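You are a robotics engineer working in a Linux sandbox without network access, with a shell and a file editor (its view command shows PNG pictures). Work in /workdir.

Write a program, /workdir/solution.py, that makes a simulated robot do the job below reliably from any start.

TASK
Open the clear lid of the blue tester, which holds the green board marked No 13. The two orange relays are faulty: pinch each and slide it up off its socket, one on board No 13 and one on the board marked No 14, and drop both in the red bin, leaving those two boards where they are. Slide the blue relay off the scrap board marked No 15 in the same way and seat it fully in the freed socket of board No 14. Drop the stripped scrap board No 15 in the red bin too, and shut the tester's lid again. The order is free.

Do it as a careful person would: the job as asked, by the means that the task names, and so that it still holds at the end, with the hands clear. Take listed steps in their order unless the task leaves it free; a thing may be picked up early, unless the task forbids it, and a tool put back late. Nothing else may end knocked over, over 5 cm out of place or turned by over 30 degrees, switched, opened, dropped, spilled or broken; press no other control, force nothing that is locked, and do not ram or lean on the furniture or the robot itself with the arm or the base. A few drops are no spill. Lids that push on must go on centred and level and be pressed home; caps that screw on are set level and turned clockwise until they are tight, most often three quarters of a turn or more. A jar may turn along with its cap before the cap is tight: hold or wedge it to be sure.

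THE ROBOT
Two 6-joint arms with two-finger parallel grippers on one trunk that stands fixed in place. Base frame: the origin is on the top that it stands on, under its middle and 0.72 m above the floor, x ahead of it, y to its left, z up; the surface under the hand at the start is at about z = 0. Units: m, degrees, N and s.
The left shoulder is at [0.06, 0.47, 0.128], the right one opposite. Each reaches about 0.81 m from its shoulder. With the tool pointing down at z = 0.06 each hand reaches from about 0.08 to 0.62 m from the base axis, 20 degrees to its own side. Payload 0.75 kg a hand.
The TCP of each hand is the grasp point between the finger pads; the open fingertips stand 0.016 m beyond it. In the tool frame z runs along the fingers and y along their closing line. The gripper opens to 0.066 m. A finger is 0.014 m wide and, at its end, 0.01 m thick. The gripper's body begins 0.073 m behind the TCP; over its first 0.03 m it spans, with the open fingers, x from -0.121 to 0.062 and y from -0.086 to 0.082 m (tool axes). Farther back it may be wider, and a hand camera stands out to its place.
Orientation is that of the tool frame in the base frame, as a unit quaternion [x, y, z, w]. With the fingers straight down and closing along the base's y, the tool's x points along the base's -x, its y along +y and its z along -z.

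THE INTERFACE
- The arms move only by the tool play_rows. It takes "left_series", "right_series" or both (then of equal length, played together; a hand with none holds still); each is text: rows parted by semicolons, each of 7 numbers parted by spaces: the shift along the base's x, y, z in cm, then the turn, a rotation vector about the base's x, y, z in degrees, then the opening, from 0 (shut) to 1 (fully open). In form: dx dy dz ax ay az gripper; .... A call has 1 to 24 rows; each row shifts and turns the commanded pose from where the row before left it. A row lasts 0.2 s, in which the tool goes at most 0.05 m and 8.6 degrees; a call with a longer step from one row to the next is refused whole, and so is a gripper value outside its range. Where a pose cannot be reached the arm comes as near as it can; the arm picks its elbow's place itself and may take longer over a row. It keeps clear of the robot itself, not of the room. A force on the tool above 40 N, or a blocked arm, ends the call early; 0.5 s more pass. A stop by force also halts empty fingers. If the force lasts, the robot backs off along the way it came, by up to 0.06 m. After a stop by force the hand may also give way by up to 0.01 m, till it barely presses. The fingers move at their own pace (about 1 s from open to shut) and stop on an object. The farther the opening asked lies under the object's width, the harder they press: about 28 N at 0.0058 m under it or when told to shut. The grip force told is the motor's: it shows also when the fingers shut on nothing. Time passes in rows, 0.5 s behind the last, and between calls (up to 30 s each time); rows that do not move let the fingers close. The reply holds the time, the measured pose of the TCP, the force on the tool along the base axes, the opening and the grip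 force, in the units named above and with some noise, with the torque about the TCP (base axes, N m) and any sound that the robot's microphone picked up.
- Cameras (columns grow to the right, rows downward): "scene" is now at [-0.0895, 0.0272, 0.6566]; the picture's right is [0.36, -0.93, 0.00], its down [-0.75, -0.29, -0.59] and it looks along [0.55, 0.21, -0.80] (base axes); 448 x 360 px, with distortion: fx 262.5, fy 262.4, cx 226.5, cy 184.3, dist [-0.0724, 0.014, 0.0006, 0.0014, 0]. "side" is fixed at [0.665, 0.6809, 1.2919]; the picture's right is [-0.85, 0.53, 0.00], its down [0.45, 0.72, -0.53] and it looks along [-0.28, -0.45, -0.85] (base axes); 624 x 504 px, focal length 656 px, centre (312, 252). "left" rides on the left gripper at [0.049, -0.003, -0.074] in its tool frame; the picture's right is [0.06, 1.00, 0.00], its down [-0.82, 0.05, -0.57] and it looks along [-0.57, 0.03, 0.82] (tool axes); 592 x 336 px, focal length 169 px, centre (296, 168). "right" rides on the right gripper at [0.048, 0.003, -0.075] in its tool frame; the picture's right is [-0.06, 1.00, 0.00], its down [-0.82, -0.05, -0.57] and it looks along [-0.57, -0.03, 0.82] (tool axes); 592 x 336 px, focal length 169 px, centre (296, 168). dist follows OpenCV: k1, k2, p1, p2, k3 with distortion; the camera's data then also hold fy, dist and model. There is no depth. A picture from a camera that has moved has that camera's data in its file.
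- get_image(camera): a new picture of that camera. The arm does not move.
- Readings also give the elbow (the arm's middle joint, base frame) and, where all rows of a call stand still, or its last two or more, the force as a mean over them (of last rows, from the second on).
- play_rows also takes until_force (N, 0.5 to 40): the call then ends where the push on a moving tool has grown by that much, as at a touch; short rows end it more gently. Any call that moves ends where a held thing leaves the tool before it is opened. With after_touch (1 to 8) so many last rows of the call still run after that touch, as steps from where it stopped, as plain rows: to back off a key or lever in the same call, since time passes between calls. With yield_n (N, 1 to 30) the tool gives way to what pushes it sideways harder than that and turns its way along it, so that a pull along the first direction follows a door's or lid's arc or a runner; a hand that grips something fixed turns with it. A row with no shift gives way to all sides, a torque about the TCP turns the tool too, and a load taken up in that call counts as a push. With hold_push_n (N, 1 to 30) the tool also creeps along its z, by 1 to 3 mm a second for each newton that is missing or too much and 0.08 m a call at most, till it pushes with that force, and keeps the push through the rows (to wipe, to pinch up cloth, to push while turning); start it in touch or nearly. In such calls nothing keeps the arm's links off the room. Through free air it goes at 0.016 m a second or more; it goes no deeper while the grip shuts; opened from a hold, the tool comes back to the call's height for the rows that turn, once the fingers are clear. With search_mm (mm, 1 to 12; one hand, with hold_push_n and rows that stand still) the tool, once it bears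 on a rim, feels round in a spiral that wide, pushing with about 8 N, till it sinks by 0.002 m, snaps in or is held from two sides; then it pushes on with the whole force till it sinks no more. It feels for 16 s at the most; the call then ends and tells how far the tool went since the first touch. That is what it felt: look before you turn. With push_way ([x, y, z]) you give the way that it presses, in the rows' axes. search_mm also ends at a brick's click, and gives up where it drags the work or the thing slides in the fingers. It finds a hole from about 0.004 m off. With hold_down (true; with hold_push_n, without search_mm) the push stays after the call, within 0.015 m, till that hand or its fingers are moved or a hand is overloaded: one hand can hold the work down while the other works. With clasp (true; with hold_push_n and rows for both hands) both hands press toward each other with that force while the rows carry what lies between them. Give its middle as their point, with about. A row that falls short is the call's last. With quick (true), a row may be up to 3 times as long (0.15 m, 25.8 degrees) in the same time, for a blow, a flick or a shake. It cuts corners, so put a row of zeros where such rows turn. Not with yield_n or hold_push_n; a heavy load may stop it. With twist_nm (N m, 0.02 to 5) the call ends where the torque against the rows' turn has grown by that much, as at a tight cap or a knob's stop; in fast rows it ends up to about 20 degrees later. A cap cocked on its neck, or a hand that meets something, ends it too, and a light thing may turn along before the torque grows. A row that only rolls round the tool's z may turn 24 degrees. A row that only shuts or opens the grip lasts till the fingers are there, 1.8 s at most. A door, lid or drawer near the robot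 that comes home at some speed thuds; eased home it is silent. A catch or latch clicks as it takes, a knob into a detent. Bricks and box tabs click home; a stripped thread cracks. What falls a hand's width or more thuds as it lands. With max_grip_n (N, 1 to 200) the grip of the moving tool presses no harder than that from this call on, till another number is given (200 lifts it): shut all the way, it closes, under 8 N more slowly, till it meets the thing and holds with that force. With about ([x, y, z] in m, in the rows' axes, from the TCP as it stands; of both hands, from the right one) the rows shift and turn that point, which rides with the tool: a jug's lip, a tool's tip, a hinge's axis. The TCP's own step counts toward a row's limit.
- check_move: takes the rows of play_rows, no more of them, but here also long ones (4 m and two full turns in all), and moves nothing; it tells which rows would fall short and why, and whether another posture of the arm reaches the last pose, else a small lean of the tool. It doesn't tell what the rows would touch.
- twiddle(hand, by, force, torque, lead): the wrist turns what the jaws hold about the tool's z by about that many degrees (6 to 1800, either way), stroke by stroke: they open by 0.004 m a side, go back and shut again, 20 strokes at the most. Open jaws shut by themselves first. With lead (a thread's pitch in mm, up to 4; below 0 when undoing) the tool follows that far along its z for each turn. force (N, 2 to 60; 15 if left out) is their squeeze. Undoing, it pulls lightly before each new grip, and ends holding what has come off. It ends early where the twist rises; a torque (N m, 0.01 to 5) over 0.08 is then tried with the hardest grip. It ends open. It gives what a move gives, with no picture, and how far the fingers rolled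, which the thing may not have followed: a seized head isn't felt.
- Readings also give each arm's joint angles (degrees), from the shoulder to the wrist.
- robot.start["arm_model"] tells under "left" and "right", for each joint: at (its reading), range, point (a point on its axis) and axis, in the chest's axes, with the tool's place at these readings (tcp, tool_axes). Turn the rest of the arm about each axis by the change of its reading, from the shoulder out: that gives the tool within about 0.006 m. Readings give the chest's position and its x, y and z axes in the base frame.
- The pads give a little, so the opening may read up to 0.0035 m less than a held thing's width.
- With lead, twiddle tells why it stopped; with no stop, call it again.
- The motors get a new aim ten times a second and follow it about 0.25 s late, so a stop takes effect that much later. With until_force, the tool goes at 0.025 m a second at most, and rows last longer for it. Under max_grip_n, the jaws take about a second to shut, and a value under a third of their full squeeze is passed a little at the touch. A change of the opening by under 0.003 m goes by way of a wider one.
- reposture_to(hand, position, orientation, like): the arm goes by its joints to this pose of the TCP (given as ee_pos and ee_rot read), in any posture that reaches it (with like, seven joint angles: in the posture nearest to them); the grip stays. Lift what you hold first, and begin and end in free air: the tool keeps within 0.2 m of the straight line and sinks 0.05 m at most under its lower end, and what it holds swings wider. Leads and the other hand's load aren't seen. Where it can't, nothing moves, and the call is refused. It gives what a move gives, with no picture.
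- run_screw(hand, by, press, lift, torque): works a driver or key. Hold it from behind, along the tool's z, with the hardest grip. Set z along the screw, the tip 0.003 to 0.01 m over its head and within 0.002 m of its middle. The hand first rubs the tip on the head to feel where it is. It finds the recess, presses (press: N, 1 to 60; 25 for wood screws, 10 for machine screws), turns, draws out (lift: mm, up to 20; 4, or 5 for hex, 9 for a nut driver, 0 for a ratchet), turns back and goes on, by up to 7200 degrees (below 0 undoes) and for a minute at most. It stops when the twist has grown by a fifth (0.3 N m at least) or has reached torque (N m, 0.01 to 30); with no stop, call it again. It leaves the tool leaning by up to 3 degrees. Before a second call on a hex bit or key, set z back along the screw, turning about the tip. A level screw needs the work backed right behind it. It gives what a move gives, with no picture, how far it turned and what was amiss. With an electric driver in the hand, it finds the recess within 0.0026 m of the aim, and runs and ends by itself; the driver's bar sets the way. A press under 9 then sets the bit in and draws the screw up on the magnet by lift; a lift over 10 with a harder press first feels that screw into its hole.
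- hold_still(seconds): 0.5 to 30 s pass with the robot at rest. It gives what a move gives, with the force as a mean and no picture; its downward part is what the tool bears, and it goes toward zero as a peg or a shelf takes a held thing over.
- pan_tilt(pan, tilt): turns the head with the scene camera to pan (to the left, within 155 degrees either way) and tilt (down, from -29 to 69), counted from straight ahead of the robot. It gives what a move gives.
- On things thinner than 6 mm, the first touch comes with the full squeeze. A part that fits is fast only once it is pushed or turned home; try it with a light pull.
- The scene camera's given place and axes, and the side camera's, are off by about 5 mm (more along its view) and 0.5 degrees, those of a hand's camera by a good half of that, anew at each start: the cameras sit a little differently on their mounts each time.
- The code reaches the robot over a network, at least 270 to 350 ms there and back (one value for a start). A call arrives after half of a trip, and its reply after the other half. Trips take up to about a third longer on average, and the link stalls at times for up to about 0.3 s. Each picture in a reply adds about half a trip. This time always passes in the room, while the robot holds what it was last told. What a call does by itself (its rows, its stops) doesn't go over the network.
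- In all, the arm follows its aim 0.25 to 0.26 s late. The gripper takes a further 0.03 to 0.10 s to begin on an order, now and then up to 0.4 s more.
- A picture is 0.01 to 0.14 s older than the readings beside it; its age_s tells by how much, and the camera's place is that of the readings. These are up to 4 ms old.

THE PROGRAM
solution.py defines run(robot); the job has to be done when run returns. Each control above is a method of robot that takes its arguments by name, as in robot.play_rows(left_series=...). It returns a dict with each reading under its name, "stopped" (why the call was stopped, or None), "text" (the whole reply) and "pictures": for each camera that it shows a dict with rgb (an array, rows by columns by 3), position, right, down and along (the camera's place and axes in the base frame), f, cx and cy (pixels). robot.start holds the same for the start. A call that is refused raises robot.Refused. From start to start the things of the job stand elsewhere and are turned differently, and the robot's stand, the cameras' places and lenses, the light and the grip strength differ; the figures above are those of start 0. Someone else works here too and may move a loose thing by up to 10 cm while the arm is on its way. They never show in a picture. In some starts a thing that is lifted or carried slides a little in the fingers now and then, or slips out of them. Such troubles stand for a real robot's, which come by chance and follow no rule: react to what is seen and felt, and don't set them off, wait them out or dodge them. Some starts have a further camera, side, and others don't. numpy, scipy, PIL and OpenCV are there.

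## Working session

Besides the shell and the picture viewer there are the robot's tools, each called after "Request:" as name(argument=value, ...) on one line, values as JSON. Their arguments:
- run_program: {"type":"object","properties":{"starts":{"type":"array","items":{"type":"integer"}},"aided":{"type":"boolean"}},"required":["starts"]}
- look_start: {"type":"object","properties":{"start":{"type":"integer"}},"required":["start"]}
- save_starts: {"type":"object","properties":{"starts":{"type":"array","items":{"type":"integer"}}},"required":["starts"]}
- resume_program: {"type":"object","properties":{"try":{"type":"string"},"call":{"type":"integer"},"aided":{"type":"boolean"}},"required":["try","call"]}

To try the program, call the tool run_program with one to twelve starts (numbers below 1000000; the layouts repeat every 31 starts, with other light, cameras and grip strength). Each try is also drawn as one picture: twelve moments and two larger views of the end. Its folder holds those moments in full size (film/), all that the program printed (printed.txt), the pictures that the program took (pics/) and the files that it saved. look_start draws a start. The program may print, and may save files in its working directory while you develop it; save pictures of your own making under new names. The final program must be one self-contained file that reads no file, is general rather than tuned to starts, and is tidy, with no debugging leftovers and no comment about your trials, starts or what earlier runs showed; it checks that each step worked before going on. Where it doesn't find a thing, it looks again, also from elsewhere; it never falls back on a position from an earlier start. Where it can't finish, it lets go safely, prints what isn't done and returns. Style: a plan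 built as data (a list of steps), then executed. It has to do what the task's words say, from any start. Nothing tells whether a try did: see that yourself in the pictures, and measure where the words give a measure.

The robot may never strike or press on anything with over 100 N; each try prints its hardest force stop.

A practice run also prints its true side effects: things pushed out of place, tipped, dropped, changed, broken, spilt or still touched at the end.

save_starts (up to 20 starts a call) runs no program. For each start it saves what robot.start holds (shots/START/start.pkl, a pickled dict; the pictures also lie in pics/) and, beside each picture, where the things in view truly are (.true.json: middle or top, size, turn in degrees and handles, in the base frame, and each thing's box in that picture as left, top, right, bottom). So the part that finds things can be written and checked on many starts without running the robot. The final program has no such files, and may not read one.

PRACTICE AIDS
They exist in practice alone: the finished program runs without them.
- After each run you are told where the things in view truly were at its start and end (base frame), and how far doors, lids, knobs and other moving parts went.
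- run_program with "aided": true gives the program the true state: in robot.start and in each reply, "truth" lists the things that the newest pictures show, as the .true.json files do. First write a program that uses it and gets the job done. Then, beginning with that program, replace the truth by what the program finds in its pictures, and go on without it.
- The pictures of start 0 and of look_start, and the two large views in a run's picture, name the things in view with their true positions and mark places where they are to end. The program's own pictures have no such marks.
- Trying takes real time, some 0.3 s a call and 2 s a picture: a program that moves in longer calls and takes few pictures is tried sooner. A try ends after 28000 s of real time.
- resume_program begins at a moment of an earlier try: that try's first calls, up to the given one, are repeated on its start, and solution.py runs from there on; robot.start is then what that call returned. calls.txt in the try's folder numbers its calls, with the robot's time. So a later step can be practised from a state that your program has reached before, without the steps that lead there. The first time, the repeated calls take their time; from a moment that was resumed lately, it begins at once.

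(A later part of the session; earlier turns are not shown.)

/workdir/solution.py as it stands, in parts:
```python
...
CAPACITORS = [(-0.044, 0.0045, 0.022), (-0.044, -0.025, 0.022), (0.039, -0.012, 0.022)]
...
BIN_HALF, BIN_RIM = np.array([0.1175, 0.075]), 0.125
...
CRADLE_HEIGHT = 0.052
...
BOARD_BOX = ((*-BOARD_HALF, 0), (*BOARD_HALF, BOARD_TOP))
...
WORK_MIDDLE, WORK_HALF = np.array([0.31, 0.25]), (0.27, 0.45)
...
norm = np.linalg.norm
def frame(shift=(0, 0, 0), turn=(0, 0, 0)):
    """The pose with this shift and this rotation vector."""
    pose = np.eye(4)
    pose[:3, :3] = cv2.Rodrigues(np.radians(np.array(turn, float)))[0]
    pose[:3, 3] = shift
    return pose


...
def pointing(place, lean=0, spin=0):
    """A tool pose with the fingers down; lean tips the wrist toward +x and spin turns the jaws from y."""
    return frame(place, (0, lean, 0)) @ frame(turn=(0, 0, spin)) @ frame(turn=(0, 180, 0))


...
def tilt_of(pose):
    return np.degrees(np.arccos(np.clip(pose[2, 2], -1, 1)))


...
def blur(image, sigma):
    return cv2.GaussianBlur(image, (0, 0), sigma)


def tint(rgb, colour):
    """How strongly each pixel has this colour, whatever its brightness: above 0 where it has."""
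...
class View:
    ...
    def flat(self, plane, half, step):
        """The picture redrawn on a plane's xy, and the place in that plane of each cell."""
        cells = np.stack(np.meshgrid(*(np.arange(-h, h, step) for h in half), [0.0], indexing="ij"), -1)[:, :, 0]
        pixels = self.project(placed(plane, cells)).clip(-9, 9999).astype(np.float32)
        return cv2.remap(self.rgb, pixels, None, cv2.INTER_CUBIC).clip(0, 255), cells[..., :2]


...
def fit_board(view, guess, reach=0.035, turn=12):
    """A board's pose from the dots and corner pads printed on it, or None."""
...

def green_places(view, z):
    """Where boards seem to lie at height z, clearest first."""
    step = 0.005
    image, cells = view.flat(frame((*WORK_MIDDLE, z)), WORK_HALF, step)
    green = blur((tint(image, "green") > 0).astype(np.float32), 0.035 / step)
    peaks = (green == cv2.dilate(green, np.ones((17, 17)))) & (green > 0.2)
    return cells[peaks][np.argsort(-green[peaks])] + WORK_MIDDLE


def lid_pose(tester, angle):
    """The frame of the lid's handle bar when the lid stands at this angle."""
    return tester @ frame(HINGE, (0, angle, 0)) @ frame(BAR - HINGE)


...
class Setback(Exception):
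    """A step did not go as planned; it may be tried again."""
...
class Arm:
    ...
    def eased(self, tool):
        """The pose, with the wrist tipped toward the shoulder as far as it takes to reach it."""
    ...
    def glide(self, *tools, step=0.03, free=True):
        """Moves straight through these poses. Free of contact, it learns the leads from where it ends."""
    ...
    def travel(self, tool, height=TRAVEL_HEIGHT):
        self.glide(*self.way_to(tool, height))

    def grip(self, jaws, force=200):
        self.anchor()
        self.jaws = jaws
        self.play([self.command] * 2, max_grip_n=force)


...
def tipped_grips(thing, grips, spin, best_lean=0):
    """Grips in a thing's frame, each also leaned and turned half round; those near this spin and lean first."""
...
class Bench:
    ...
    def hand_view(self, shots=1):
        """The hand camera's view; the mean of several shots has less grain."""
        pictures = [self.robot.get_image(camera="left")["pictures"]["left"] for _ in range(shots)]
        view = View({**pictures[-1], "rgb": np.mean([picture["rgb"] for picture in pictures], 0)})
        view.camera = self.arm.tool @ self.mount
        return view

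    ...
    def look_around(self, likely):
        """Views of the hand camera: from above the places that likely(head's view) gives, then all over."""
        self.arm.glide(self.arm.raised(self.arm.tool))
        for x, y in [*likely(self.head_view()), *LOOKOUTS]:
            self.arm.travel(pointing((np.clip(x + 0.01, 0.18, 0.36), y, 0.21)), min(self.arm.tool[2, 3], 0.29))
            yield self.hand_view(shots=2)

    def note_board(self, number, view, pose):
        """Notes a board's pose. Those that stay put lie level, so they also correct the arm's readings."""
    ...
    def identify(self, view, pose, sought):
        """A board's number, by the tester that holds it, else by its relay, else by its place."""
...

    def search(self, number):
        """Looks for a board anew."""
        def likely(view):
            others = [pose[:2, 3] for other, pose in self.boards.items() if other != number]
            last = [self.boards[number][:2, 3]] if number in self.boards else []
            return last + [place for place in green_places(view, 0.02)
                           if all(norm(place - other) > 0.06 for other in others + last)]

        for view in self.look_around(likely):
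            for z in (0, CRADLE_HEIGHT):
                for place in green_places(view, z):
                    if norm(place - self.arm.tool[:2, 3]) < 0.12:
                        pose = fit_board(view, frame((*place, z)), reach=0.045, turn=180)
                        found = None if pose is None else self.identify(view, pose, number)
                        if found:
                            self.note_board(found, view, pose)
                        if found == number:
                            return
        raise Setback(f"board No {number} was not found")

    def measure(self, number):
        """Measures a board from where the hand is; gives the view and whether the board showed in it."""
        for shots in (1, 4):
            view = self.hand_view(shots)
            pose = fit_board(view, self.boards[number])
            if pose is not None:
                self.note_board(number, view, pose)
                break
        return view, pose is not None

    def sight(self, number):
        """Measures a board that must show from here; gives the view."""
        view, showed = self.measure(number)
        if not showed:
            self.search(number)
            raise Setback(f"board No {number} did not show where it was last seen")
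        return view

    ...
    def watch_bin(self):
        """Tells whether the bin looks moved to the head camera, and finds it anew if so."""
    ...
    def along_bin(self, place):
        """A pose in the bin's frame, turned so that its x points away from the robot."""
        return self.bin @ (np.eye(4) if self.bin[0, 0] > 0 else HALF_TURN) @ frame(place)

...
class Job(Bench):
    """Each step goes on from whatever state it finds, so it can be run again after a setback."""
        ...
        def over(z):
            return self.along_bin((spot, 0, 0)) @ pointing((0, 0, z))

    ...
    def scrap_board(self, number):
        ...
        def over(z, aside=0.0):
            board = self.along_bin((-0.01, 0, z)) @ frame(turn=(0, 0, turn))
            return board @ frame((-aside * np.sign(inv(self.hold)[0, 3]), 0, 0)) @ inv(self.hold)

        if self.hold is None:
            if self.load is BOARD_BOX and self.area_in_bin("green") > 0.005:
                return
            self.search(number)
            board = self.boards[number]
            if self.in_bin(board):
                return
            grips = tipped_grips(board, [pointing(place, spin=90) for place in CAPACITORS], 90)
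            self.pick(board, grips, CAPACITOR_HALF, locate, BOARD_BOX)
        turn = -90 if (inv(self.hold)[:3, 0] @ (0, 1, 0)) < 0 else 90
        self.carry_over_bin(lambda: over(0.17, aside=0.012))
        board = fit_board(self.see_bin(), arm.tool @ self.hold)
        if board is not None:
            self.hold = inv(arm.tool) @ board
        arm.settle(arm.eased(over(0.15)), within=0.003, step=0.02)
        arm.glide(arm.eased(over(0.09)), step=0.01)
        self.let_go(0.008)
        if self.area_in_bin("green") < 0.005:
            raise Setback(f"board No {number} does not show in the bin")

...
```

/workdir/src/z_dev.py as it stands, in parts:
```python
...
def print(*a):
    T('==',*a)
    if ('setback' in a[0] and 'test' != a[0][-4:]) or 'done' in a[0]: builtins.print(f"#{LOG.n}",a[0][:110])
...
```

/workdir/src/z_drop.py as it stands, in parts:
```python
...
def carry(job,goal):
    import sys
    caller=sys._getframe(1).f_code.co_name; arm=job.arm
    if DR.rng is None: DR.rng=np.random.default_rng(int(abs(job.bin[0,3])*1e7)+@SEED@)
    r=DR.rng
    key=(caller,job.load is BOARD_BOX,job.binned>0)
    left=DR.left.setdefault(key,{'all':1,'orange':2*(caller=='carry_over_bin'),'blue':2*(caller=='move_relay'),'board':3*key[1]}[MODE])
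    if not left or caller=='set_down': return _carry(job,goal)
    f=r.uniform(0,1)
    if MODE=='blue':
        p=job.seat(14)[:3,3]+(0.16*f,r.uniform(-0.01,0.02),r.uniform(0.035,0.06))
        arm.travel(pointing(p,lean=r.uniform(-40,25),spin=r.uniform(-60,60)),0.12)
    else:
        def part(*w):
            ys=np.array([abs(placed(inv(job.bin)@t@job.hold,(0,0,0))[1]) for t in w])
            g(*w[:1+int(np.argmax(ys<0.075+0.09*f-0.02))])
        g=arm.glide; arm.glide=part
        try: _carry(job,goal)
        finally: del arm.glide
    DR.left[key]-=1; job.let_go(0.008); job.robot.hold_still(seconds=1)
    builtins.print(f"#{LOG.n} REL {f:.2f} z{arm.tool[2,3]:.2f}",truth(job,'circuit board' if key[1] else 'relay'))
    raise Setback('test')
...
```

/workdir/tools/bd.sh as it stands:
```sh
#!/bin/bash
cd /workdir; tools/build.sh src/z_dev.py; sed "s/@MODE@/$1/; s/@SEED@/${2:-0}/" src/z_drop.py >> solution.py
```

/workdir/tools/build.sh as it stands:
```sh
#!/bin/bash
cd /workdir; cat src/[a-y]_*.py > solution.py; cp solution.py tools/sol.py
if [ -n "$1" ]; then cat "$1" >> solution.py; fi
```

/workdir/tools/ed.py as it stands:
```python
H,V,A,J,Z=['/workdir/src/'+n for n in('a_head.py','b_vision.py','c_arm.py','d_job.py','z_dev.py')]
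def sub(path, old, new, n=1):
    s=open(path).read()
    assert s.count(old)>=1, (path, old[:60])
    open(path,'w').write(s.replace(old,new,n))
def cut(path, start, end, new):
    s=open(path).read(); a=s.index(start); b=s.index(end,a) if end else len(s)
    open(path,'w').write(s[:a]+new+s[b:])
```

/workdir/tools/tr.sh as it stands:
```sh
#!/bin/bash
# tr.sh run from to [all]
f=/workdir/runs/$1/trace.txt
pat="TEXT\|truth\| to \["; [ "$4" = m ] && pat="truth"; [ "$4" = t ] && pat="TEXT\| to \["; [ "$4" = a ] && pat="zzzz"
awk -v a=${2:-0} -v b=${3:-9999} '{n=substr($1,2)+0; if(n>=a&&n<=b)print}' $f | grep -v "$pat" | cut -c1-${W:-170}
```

```bash
cd /workdir; cat > /tmp/e4.py <<'EOF'
from ed import *
cut(V, 'def green_places(view, z):', 'def lid_pose', '''def green_places(view, plane, half=WORK_HALF):
    """Where boards seem to lie in a plane, as poses, clearest first."""
    step = 0.005
    image, cells = view.flat(plane, half, step)
    green = blur((tint(image, "green") > 0).astype(np.float32), 0.035 / step)
    peaks = (green == cv2.dilate(green, np.ones((17, 17)))) & (green > 0.2)
    return [plane @ frame((*place, 0)) for place in cells[peaks][np.argsort(-green[peaks])]]


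''')
cut(J, '    def search(self, number):', '    def measure(self, number):', '''    def lying_places(self, number):
        """Views of the bench, each with a pose in which a board seems to lie flat there."""
        def likely(view):
            last = [self.boards[number]] if number in self.boards else []
            fresh = [pose for pose in green_places(view, frame((*WORK_MIDDLE, 0.02)))
                     if all(norm((pose - known)[:2, 3]) > 0.06 for known in self.boards.values())]
            return [pose[:2, 3] for pose in last + fresh]

        for view in self.look_around(likely):
            for z in (0, CRADLE_HEIGHT):
                for pose in green_places(view, frame((*WORK_MIDDLE, z))):
                    if norm((pose - self.arm.tool)[:2, 3]) < 0.12:
                        yield view, pose

    def leaning_places(self):
        """Views of the bin's near wall, each with a pose in which a board seems to lean against it."""
        for x in (0, -0.07, 0.07) if self.bin is not None else ():
            wall = self.along_bin((x, BIN_HALF[1], 0.11))
            self.arm.travel(wall @ frame((0, 0.06, 0.05), (-35, 0, 0)) @ pointing((0, 0, 0), spin=-90))
            view = self.hand_view(shots=2)
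            for tilt in range(76, 35, -5):
                plane = wall @ frame(turn=(-tilt, 0, 0)) @ frame((0, 0.06, 0))
                for pose in green_places(view, plane, (0.12, 0.1))[:1]:
                    yield view, pose

    def search(self, number):
        """Looks for a board anew."""
        for view, guess in itertools.chain(self.lying_places(number), self.leaning_places()):
            pose = fit_board(view, guess, reach=0.045, turn=180)
            found = None if pose is None else self.identify(view, pose, number)
            if found:
                self.note_board(found, view, pose)
            if found == number:
                return
        raise Setback(f"board No {number} was not found")

''')
sub(J, '''            grips = tipped_grips(board, [pointing(place, spin=90) for place in CAPACITORS], 90)
''', '''            grips = [pointing(place, spin=90) for place in CAPACITORS]
            grips = tipped_grips(board, grips, 90) if tilt_of(board) < 30 else tipped_grips(board, grips, -90, 27)
''')
sub(J, '''        arm.glide(arm.eased(over(0.09)), step=0.01)
''', '''        if tilt_of(over(0.09)) > 160:
            arm.glide(arm.eased(over(0.09)), step=0.01)
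''')
EOF
tools/py /tmp/e4.py
cat > src/z_lean.py <<'EOF'

# resumes with board 15 leaning on the bin
_init=Job.__init__
def init(job,robot):
    builtins.print(sorted(robot.start))
    st=robot.start=dict(robot.start)
    st['pictures']={'left':robot.get_image(camera='left')['pictures']['left']}
    _init(job,robot)
    t=robot.get_image(camera='scene')['truth']
    Y=[x for x in t if x['name']=='tester lid'][0]['centre'][1]-0.27
    job.boards={14:frame((0.22,Y,0)),15:frame((0.38,Y,0)),13:frame((0.39,Y+0.27,0.052))}
    del job.sockets[15]; job.load=BOARD_BOX
Job.__init__=init
def prep(job):
    job.arm.travel(pointing((0.23,job.boards[14][1,3],0.21))); job.arm.grip(1.0); job.sight(14); job.watch_bin()
PLAN=[('prep',(prep,),True)]+[p for p in PLAN if 'drop board' in p[0] or 'clear' in p[0]]
TRIES=3
EOF
tools/build.sh src/z_dev.py; cat src/z_lean.py >> solution.py; sed -n 54,58p runs/025_start8/calls.txt; sed -n 78,82p runs/025_start0/calls.txt; sed -n 107,111p runs/025_start10/calls.txt
```

```text
54 138.2 s get_image
55 145.4 s play_rows
56 146.9 s play_rows
57 148.8 s hold_still
58 149.2 s get_image
78 184.0 s get_image
79 191.0 s play_rows
80 192.5 s play_rows
81 194.3 s hold_still
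82 194.6 s get_image
107 249.8 s get_image
108 255.2 s play_rows
109 256.6 s play_rows
110 258.4 s hold_still
111 258.8 s get_image
```

Request:
resume_program(try="025_start8", call=57, aided=true)

```text
start 8: the program ran to its end; ended at 365 s after 77 calls; force stops 0; side effects: blue relay was dropped, not set down; picture: runs/029_start8/film.png
truly, at the start (base frame, m): tester lid middle [0.386, 0.47, 0.089], turned to -0.0 degrees (shut 0.0, open 85.0); relay middle [0.392, 0.522, 0.069], turned -90.0 degrees; reject bin middle [0.358, 0.017, 0.063], turned 94.0 degrees; relay middle [0.222, 0.252, 0.017], turned -90.0 degrees; relay middle [0.382, 0.252, 0.017], turned -90.0 degrees; relay socket of board No 14 top [0.222, 0.252, 0.002], turned -90.0 degrees; circuit board middle [0.38, 0.2, 0.01], turned -90.0 degrees; lid middle [0.43, -0.42, 0.236], turned -90.0 degrees; tester power switch middle [0.267, 0.385, 0.071], turned to 0.0 degrees (shut 0.0, open 90.0); deionised water bottle middle [0.43, -0.42, 0.122], turned -90.0 degrees; tester start button middle [0.267, 0.435, 0.061], slid to -0.0 (shut 0.0, open 0.004); antistatic brush middle [0.27, -0.45, 0.018], turned -90.0 degrees; circuit board middle [0.39, 0.47, 0.062], turned -90.0 degrees; circuit board middle [0.435, -0.61, 0.064], turned -90.0 degrees; board tester middle [0.355, 0.47, 0.035], turned -90.0 degrees; spare gripper jaw middle [0.26, -0.36, 0.006], turned -90.0 degrees
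truly, at the end (base frame, m): tester lid middle [0.386, 0.47, 0.089], turned to -0.0 degrees (shut 0.0, open 85.0); relay middle [0.392, 0.522, 0.069], turned -90.0 degrees; reject bin middle [0.358, 0.017, 0.063], turned 94.0 degrees; relay middle [0.222, 0.252, 0.017], turned -90.0 degrees; relay middle [0.357, 0.051, 0.019], turned -105.0 degrees; relay socket of board No 14 top [0.222, 0.252, 0.002], turned -90.0 degrees; circuit board middle [0.333, 0.003, 0.035], turned -179.0 degrees; lid middle [0.43, -0.42, 0.236], turned -90.0 degrees; tester power switch middle [0.267, 0.385, 0.071], turned to 0.0 degrees (shut 0.0, open 90.0); deionised water bottle middle [0.43, -0.42, 0.122], turned -90.0 degrees; tester start button middle [0.267, 0.435, 0.061], slid to -0.0 (shut 0.0, open 0.004); antistatic brush middle [0.27, -0.45, 0.018], turned -90.0 degrees; circuit board middle [0.22, 0.2, 0.01], turned -90.0 degrees; circuit board middle [0.435, -0.61, 0.064], turned -90.0 degrees; spare gripper jaw middle [0.26, -0.36, 0.006], turned -90.0 degrees; circuit board middle [0.475, -0.61, 0.064], turned -90.0 degrees
truly, parts that move: tester lid turns from 0 (shut) to 85 (open) degrees: -0 at the start, -0 to -0 on the way, -0 at the end; tester power switch turns from 0 (shut) to 90 (open) degrees: 0 at the start, 0 to 0 on the way, 0 at the end; tester start button slides from 0 (shut) to 4 (open) mm: -0 at the start, -0 to -0 on the way, -0 at the end
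['arm_model', 'chest axes', 'chest position', 'head pan, tilt', 'left_ee_pos', 'left_ee_rot', 'left_elbow', 'left_ft_force', 'left_grasp_force', 'left_joint angles', 'left_mean force', 'left_opening', 'left_torque', 'pictures', 'right_ee_pos', 'right_ee_rot', 'right_elbow', 'right_ft_force', 'right_grasp_force', 'right_joint angles', 'right_mean force', 'right_opening', 'right_torque', 'stopped', 'text', 'time', 'truth']
#77 All done.
```

```bash
cd /workdir; W=140 tools/tr.sh 029_start8 40 80 m
```

```text
#42 t269  to [360.   0. 210.] lean 14 err [-0.5  0.1  0.2][-0.1  0.1 -0.1] op 65.8
#45 t274  to [110. 120. 210.] lean 0 err [ 1.4 -2.1 -2.5][0.3 0.1 0.1] op 65.8
#47 t274     board 45 [213.  189.7  -3.3][-2.2  0.   1.5]
#47 t274     board 18 None
#48 t288  to [110. 280. 210.] lean 0 err [ 0.7 -2.1  3.7][-0.7 -0.1 -0.1] op 65.8
#50 t288     board 14 None
#51 t300  to [345.2 154.4 160. ] lean 35 err [0.5 1.1 0.7][ 0.2 -0.2 -0.2] op 65.8
#53 t300     board 68 [299.6 107.2  54.6][-55.9 -60.1 -70.7]
#54 t300 TEXT ['every row is in reach']
#55 t312  to [318.  171.  110.1] lean 78 err [ 1.5 -1.3 -1.8][ 0.2 -0.  -0. ] op 65.8
#57 t314     board 69 [ -9.4   2.7 -12.3][ 2.2  1.5 -1.3]
#58 t319  to [297.4 140.2  91.5] lean 76 err [ 0.   0.3 -0.9][0.2 0.3 0.2] op 38.3
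#59 t319     board 61 [ 0.6 -0.5  1.6][-0.1 -0.1 -0.2]
#60 t323  to [287.9 117.7  87.2] lean 76 err [ 0.4  0.1 -0.7][ 0.1 -0.1 -0.1] op 38.3
#62 t327  to [288.2 116.5  95.2] lean 77 err [-0.5  0.5 -3.6][ 0.4  0.2 -0.3] op 9.8
#63 t329  to [288.2 116.5 100.2] lean 77 err [ 0.   0.4 -1. ][0.2 0.1 0. ] op 9.8
#64 t333  to [288.2 116.5 131.2] lean 77 err [ 0.5  0.  -2.4][0.3 0.  0.1] op 9.8
#65 t333     watch_bin False 0.93 [357.6  20.    0. ][0.  0.  5.3]
#67 t343  to [346.7 -12.3 190.2] lean 26 err [-1.5 -0.3 -4.6][ 0.2  0.5 -0.1] op 9.8
#68 t343     watch_bin False 0.93 [357.6  20.    0. ][0.  0.  5.3]
#69 t343     see_bin 1.06 [356.3  19.9   0. ][0.  0.  6.1]
#69 t343     board 52 [-0.3 -0.8  0.6][-0.1 -0.1 -0.1]
#70 t347  to [347.5 -23.6 169.8] lean 27 err [-0.3 -2.1 -0.5][-0.3 -0.3  0. ] op 9.8
#72 t354  to [323.3  46.5 200. ] lean 0 err [ 0.9  0.2 -8.5][0.7 0.8 0. ] op 18.1
#73 t354     see_bin 0.60 [361.5  16.4   0. ][0.  0.  5.2]
#74 t357  to [259.1  37.2 200. ] lean 0 err [-0.3 -0.6 -4.5][0.7 0.5 0.2] op 18.1
#75 t357     see_bin 0.91 [360.   19.2   0. ][0.  0.  5.6]
#75 t357     area 0.0143
#75 t357 == take the hand clear
#77 t364  to [220. 300. 300.] lean 0 err [-0.6 -0.8  2.7][-0.7 -0.3 -0.2] op 18.1
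#77 t364 == All done.
```

Request:
resume_program(try="025_start0", call=81, aided=true)

```text
start 0: the program ran to its end; ended at 293 s after 44 calls; force stops 0; side effects: none; picture: runs/030_start0/film.png
truly, at the start (base frame, m): tester lid middle [0.386, 0.42, 0.089], turned to -0.0 degrees (shut 0.0, open 85.0); relay middle [0.392, 0.472, 0.069], turned -90.0 degrees; reject bin middle [0.317, -0.035, 0.063], turned 85.0 degrees; relay middle [0.222, 0.202, 0.017], turned -90.0 degrees; relay middle [0.382, 0.202, 0.017], turned -90.0 degrees; relay socket of board No 14 top [0.222, 0.202, 0.002], turned -90.0 degrees; circuit board middle [0.38, 0.15, 0.01], turned -90.0 degrees; lid middle [0.43, -0.47, 0.236], turned -90.0 degrees; deionised water bottle middle [0.43, -0.47, 0.122], turned -90.0 degrees; antistatic brush middle [0.27, -0.5, 0.018], turned -90.0 degrees; tester power switch middle [0.267, 0.335, 0.071], turned to 0.0 degrees (shut 0.0, open 90.0); tester start button middle [0.267, 0.385, 0.061], slid to -0.0 (shut 0.0, open 0.004); spare gripper jaw middle [0.26, -0.41, 0.006], turned -90.0 degrees; circuit board middle [0.435, -0.66, 0.064], turned -90.0 degrees; circuit board middle [0.39, 0.42, 0.062], turned -90.0 degrees; stock bin middle [0.315, -0.245, 0.063], turned -90.0 degrees
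truly, at the end (base frame, m): tester lid middle [0.386, 0.42, 0.089], turned to -0.0 degrees (shut 0.0, open 85.0); relay middle [0.392, 0.472, 0.069], turned -90.0 degrees; reject bin middle [0.317, -0.035, 0.063], turned 85.0 degrees; relay middle [0.222, 0.202, 0.017], turned -90.0 degrees; relay middle [0.375, -0.063, 0.02], turned 156.0 degrees; relay socket of board No 14 top [0.222, 0.202, 0.002], turned -90.0 degrees; circuit board middle [0.304, -0.026, 0.033], turned 175.0 degrees; lid middle [0.43, -0.47, 0.236], turned -90.0 degrees; tester power switch middle [0.267, 0.335, 0.071], turned to 0.0 degrees (shut 0.0, open 90.0); tester start button middle [0.267, 0.385, 0.061], slid to -0.0 (shut 0.0, open 0.004); deionised water bottle middle [0.43, -0.47, 0.122], turned -90.0 degrees; antistatic brush middle [0.27, -0.5, 0.018], turned -90.0 degrees; circuit board middle [0.39, 0.42, 0.062], turned -90.0 degrees; board tester middle [0.355, 0.42, 0.035], turned -90.0 degrees; spare gripper jaw middle [0.26, -0.41, 0.006], turned -90.0 degrees; circuit board middle [0.22, 0.15, 0.01], turned -90.0 degrees
truly, parts that move: tester lid turns from 0 (shut) to 85 (open) degrees: -0 at the start, -0 to -0 on the way, -0 at the end; tester power switch turns from 0 (shut) to 90 (open) degrees: 0 at the start, 0 to 0 on the way, 0 at the end; tester start button slides from 0 (shut) to 4 (open) mm: -0 at the start, -0 to -0 on the way, -0 at the end
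['arm_model', 'chest axes', 'chest position', 'head pan, tilt', 'left_ee_pos', 'left_ee_rot', 'left_elbow', 'left_ft_force', 'left_grasp_force', 'left_joint angles', 'left_mean force', 'left_opening', 'left_torque', 'pictures', 'right_ee_pos', 'right_ee_rot', 'right_elbow', 'right_ft_force', 'right_grasp_force', 'right_joint angles', 'right_mean force', 'right_opening', 'right_torque', 'stopped', 'text', 'time', 'truth']
#44 All done.
```

Request:
resume_program(try="025_start10", call=110, aided=true)

```text
start 10: the program ran to its end; ended at 351 s after 42 calls; force stops 0; side effects: blue relay was dropped, not set down; picture: runs/031_start10/film.png
truly, at the start (base frame, m): tester lid middle [0.386, 0.42, 0.089], turned to -0.0 degrees (shut 0.0, open 85.0); relay middle [0.392, 0.472, 0.069], turned -90.0 degrees; reject bin middle [0.252, -0.057, 0.063], turned 90.0 degrees; relay middle [0.222, 0.202, 0.017], turned -90.0 degrees; relay middle [0.382, 0.202, 0.017], turned -90.0 degrees; relay socket of board No 14 top [0.222, 0.202, 0.002], turned -90.0 degrees; circuit board middle [0.38, 0.15, 0.01], turned -90.0 degrees; lid middle [0.43, -0.47, 0.236], turned -90.0 degrees; deionised water bottle middle [0.43, -0.47, 0.122], turned -90.0 degrees; tester power switch middle [0.267, 0.335, 0.071], turned to 0.0 degrees (shut 0.0, open 90.0); tester start button middle [0.267, 0.385, 0.061], slid to -0.0 (shut 0.0, open 0.004); circuit board middle [0.39, 0.42, 0.062], turned -90.0 degrees; antistatic brush middle [0.27, -0.5, 0.018], turned -90.0 degrees; board tester middle [0.355, 0.42, 0.035], turned -90.0 degrees; spare gripper jaw middle [0.26, -0.41, 0.006], turned -90.0 degrees; circuit board middle [0.435, -0.66, 0.064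], turned -90.0 degrees
truly, at the end (base frame, m): tester lid middle [0.386, 0.42, 0.089], turned to -0.0 degrees (shut 0.0, open 85.0); relay middle [0.392, 0.472, 0.069], turned -90.0 degrees; reject bin middle [0.253, -0.057, 0.063], turned 90.0 degrees; relay middle [0.222, 0.202, 0.017], turned -90.0 degrees; relay middle [0.272, -0.072, 0.019], turned -82.0 degrees; relay socket of board No 14 top [0.222, 0.202, 0.002], turned -90.0 degrees; circuit board middle [0.244, -0.04, 0.038], turned 180.0 degrees; lid middle [0.43, -0.47, 0.236], turned -90.0 degrees; tester power switch middle [0.267, 0.335, 0.071], turned to 0.0 degrees (shut 0.0, open 90.0); deionised water bottle middle [0.43, -0.47, 0.122], turned -90.0 degrees; tester start button middle [0.267, 0.385, 0.061], slid to -0.0 (shut 0.0, open 0.004); antistatic brush middle [0.27, -0.5, 0.018], turned -90.0 degrees; circuit board middle [0.39, 0.42, 0.062], turned -90.0 degrees; spare gripper jaw middle [0.26, -0.41, 0.006], turned -90.0 degrees; board tester middle [0.355, 0.42, 0.035], turned -90.0 degrees; circuit board middle [0.22, 0.15, 0.01], turned -90.0 degrees
truly, parts that move: tester lid turns from 0 (shut) to 85 (open) degrees: -0 at the start, -0 to -0 on the way, -0 at the end; tester power switch turns from 0 (shut) to 90 (open) degrees: 0 at the start, 0 to 0 on the way, 0 at the end; tester start button slides from 0 (shut) to 4 (open) mm: -0 at the start, -0 to -0 on the way, -0 at the end
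['arm_model', 'chest axes', 'chest position', 'head pan, tilt', 'left_ee_pos', 'left_ee_rot', 'left_elbow', 'left_ft_force', 'left_grasp_force', 'left_joint angles', 'left_mean force', 'left_opening', 'left_torque', 'pictures', 'right_ee_pos', 'right_ee_rot', 'right_elbow', 'right_ft_force', 'right_grasp_force', 'right_joint angles', 'right_mean force', 'right_opening', 'right_torque', 'stopped', 'text', 'time', 'truth']
#42 All done.
```

```bash
cd /workdir; W=120 tools/tr.sh 030_start0 5 40 m; W=120 tools/tr.sh 031_start10 5 36 m | grep -v "board 1[0-9] None"
```

```text
#6 t199     board 75 [-17.4  -9.8  -3.1][-2.5  1.5 -1.5]
#7 t199     watch_bin True 0.74 [323.1 -28.3  -0. ][ 0.   0.  -5.2]
#7 t199 == drop board No 15 in the bin
#9 t208  to [295.9   4.3 200. ] lean 0 err [0.3 1.4 1.4][-0.1 -0.2  0.4] op 65.4
#10 t208     see_bin 0.66 [312. -37.   0.][ 0.   0.  -7.9]
#11 t212  to [217.    6.4 200. ] lean 0 err [ 2.5 -0.8 -7.7][ 0.9  0.2 -0.2] op 65.4
#12 t212     see_bin 0.89 [314.3 -37.    0. ][ 0.   0.  -6.9]
#12 t212     area 0.0000
#13 t214  to [219.5   5.6 192.3] lean 1 err [-0.1  0.5  0.2][0.1 0.1 0. ] op 65.4
#15 t220  to [360. 150. 210.] lean 0 err [ 0.5 -0.8 -5.1][ 0.5  0.5 -0.1] op 65.4
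#17 t220     board 64 [377.7 110.1   1.5][-0.7 -0.4 -6.6]
#18 t220 TEXT ['every row is in reach']
#19 t232  to [334.4 124.6  83.1] lean 1 err [-0.6 -0.2 -1.3][ 0.   0.3 -0.2] op 65.4
#21 t234     board 58 [ 2.  -2.9  1.4][ 0.6 -0.1  1.2]
#22 t238  to [336.3 119.9  49.6] lean 1 err [ 0.1  0.2 -1.9][ 0.2  0.1 -0.2] op 37.5
#23 t238     board 48 [ 0.5  0.9 -0. ][ 0.1 -0.   0.2]
#24 t241  to [336.9 120.6  24.5] lean 1 err [-0.2  0.1 -0.3][ 0.1  0.  -0.1] op 37.5
#26 t246  to [337.1 120.2  28.3] lean 1 err [ 0.   0.1 -2.3][0.2 0.3 0. ] op 11.6
#27 t248  to [337.1 120.2  33.3] lean 1 err [-0.2  0.3 -4.4][ 0.2  0.3 -0.1] op 11.6
#28 t252  to [337.1 120.2  64.3] lean 1 err [ 0.1  0.4 -1.6][ 0.2  0.2 -0.1] op 11.6
#29 t252     watch_bin False 0.89 [314.3 -37.    0. ][ 0.   0.  -6.9]
#31 t263  to [316.2  -5.2 191.7] lean 4 err [0.1 1.1 1. ][0.2 0.1 0.2] op 11.6
#32 t263     watch_bin False 0.89 [314.3 -37.    0. ][ 0.   0.  -6.9]
#33 t263     see_bin 1.00 [314.5 -34.4   0. ][ 0.   0.  -6.6]
#33 t263     board 46 [0.6 2.5 0.3][0.1 0.  0.3]
#34 t268  to [317.2   6.8 171.2] lean 0 err [ 1.6  0.6 -4.7][ 0.6  0.2 -0.1] op 11.6
#35 t270  to [317.2   6.8 171.2] lean 0 err [ 0.2 -0.3 -6.4][0.7 0.1 0.5] op 11.6
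#36 t272  to [317.2   6.8 171.2] lean 0 err [-0.9 -0.1 -2. ][0.1 0.2 0. ] op 11.6
#37 t275  to [317.2   6.8 111.2] lean 0 err [-0.2  0.7  0.9][-0.1  0.1 -0.1] op 11.6
#39 t282  to [288.2  -1.2 200. ] lean 0 err [0.5 0.4 1.4][-0.2 -0.3  0.6] op 19.8
#40 t282     see_bin 0.69 [315.7 -35.9   0. ][ 0.   0.  -7.8]
#6 t260     board 73 [ 7.8  7.6 -4.5][ 1.5 -1.1 -1.6]
#7 t260     watch_bin True 0.86 [267.  -52.5   0. ][ 0.   0.  -1.2]
#7 t260 == drop board No 15 in the bin
#9 t270  to [237.6 -21.9 200. ] lean 2 err [1.7 1.1 1.8][-0.2 -0.1  0.1] op 65.7
#10 t270     see_bin 0.73 [252.8 -60.8   0. ][ 0.   0.  -2.2]
#11 t273  to [154. -27. 200.] lean 0 err [ 1.5  0.6 -8.7][1.1 0.2 0.1] op 65.7
#12 t273     see_bin 0.90 [258.1 -60.1   0. ][ 0.   0.  -1.9]
#12 t273     area 0.0000
#13 t276  to [155.5 -26.4 191.3] lean 1 err [-0.6  0.3  0.5][ 0.   0.2 -0. ] op 65.7
#15 t282  to [360. 150. 210.] lean 0 err [ 0.6 -0.3 -5.2][ 0.6  0.4 -0.1] op 65.7
#17 t282     board 62 [378.9  94.9  -0.5][ 0.3  0.3 -6.7]
#18 t282 TEXT ['every row is in reach']
#19 t294  to [336.6 108.1  81.7] lean 0 err [ 1.   1.8 -2.3][ 0.1 -0.  -0.1] op 65.7
#21 t295     board 59 [ 3.1 -1.8  1.6][-0.3 -0.2 -0.6]
#22 t300  to [339.5 107.1  48.2] lean 0 err [ 1.   1.4 -1.7][ 0.2 -0.  -0.1] op 37.5
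#23 t300     board 56 [-0.1  0.2  0.4][ 0.1  0.1 -0.1]
#24 t304  to [339.4 107.4  23.7] lean 0 err [ 0.4  0.5 -0. ][-0.3 -0.   0.1] op 37.5
#26 t308  to [340.4 107.9  28. ] lean 0 err [-0.3  0.6 -3.3][ 0.2  0.2 -0. ] op 13.3
#27 t310  to [340.4 107.9  33. ] lean 0 err [-0.8  0.8 -5.6][0.6 0.5 0.1] op 13.3
#28 t314  to [340.4 107.9  64. ] lean 0 err [-0.6  1.5 -3.8][ 0.4  0.2 -0.2] op 13.3
#29 t314     watch_bin False 0.90 [258.1 -60.1   0. ][ 0.   0.  -1.9]
#31 t325  to [258.3 -29.  192.3] lean 6 err [ 1.   1.9 -1.7][0.  0.2 0. ] op 13.3
#32 t325     watch_bin False 0.90 [258.1 -60.1   0. ][ 0.   0.  -1.9]
#33 t325     see_bin 1.04 [258.2 -58.9   0. ][ 0.  0. -2.]
#33 t325     board 49 [-1.3 -1.5  0.9][-0.2 -0.  -1.5]
#34 t330  to [258.9 -14.  171.7] lean 0 err [0.9 2.  0.4][ 0.  -0.   0.2] op 13.3
#35 t333  to [258.9 -14.  111.7] lean 0 err [-0.   0.9 -4.6][0.5 0.1 0.1] op 13.3
```

View /workdir/runs/029_start8/film.png

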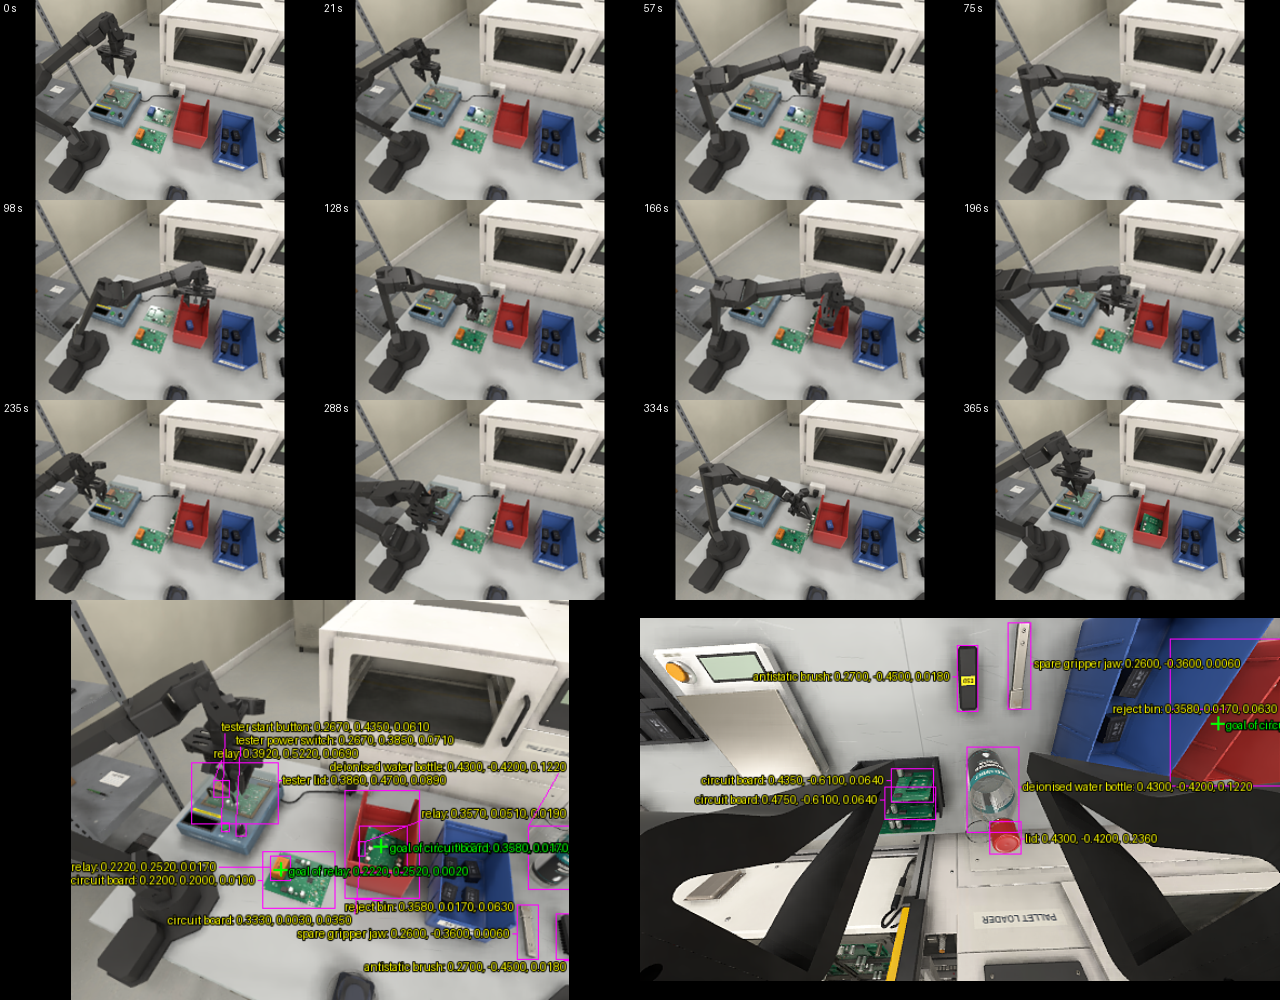

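```bash
cd /workdir; sed -i "s/'board':3\*key\[1\]/'board':4*key[1]/; s/    f=r.uniform(0,1)/    f=r.uniform(0.25,0.75) if MODE=='board' else r.uniform(0,1)/" src/z_drop.py; tools/bd.sh board 5
```

```text
(no output)
```

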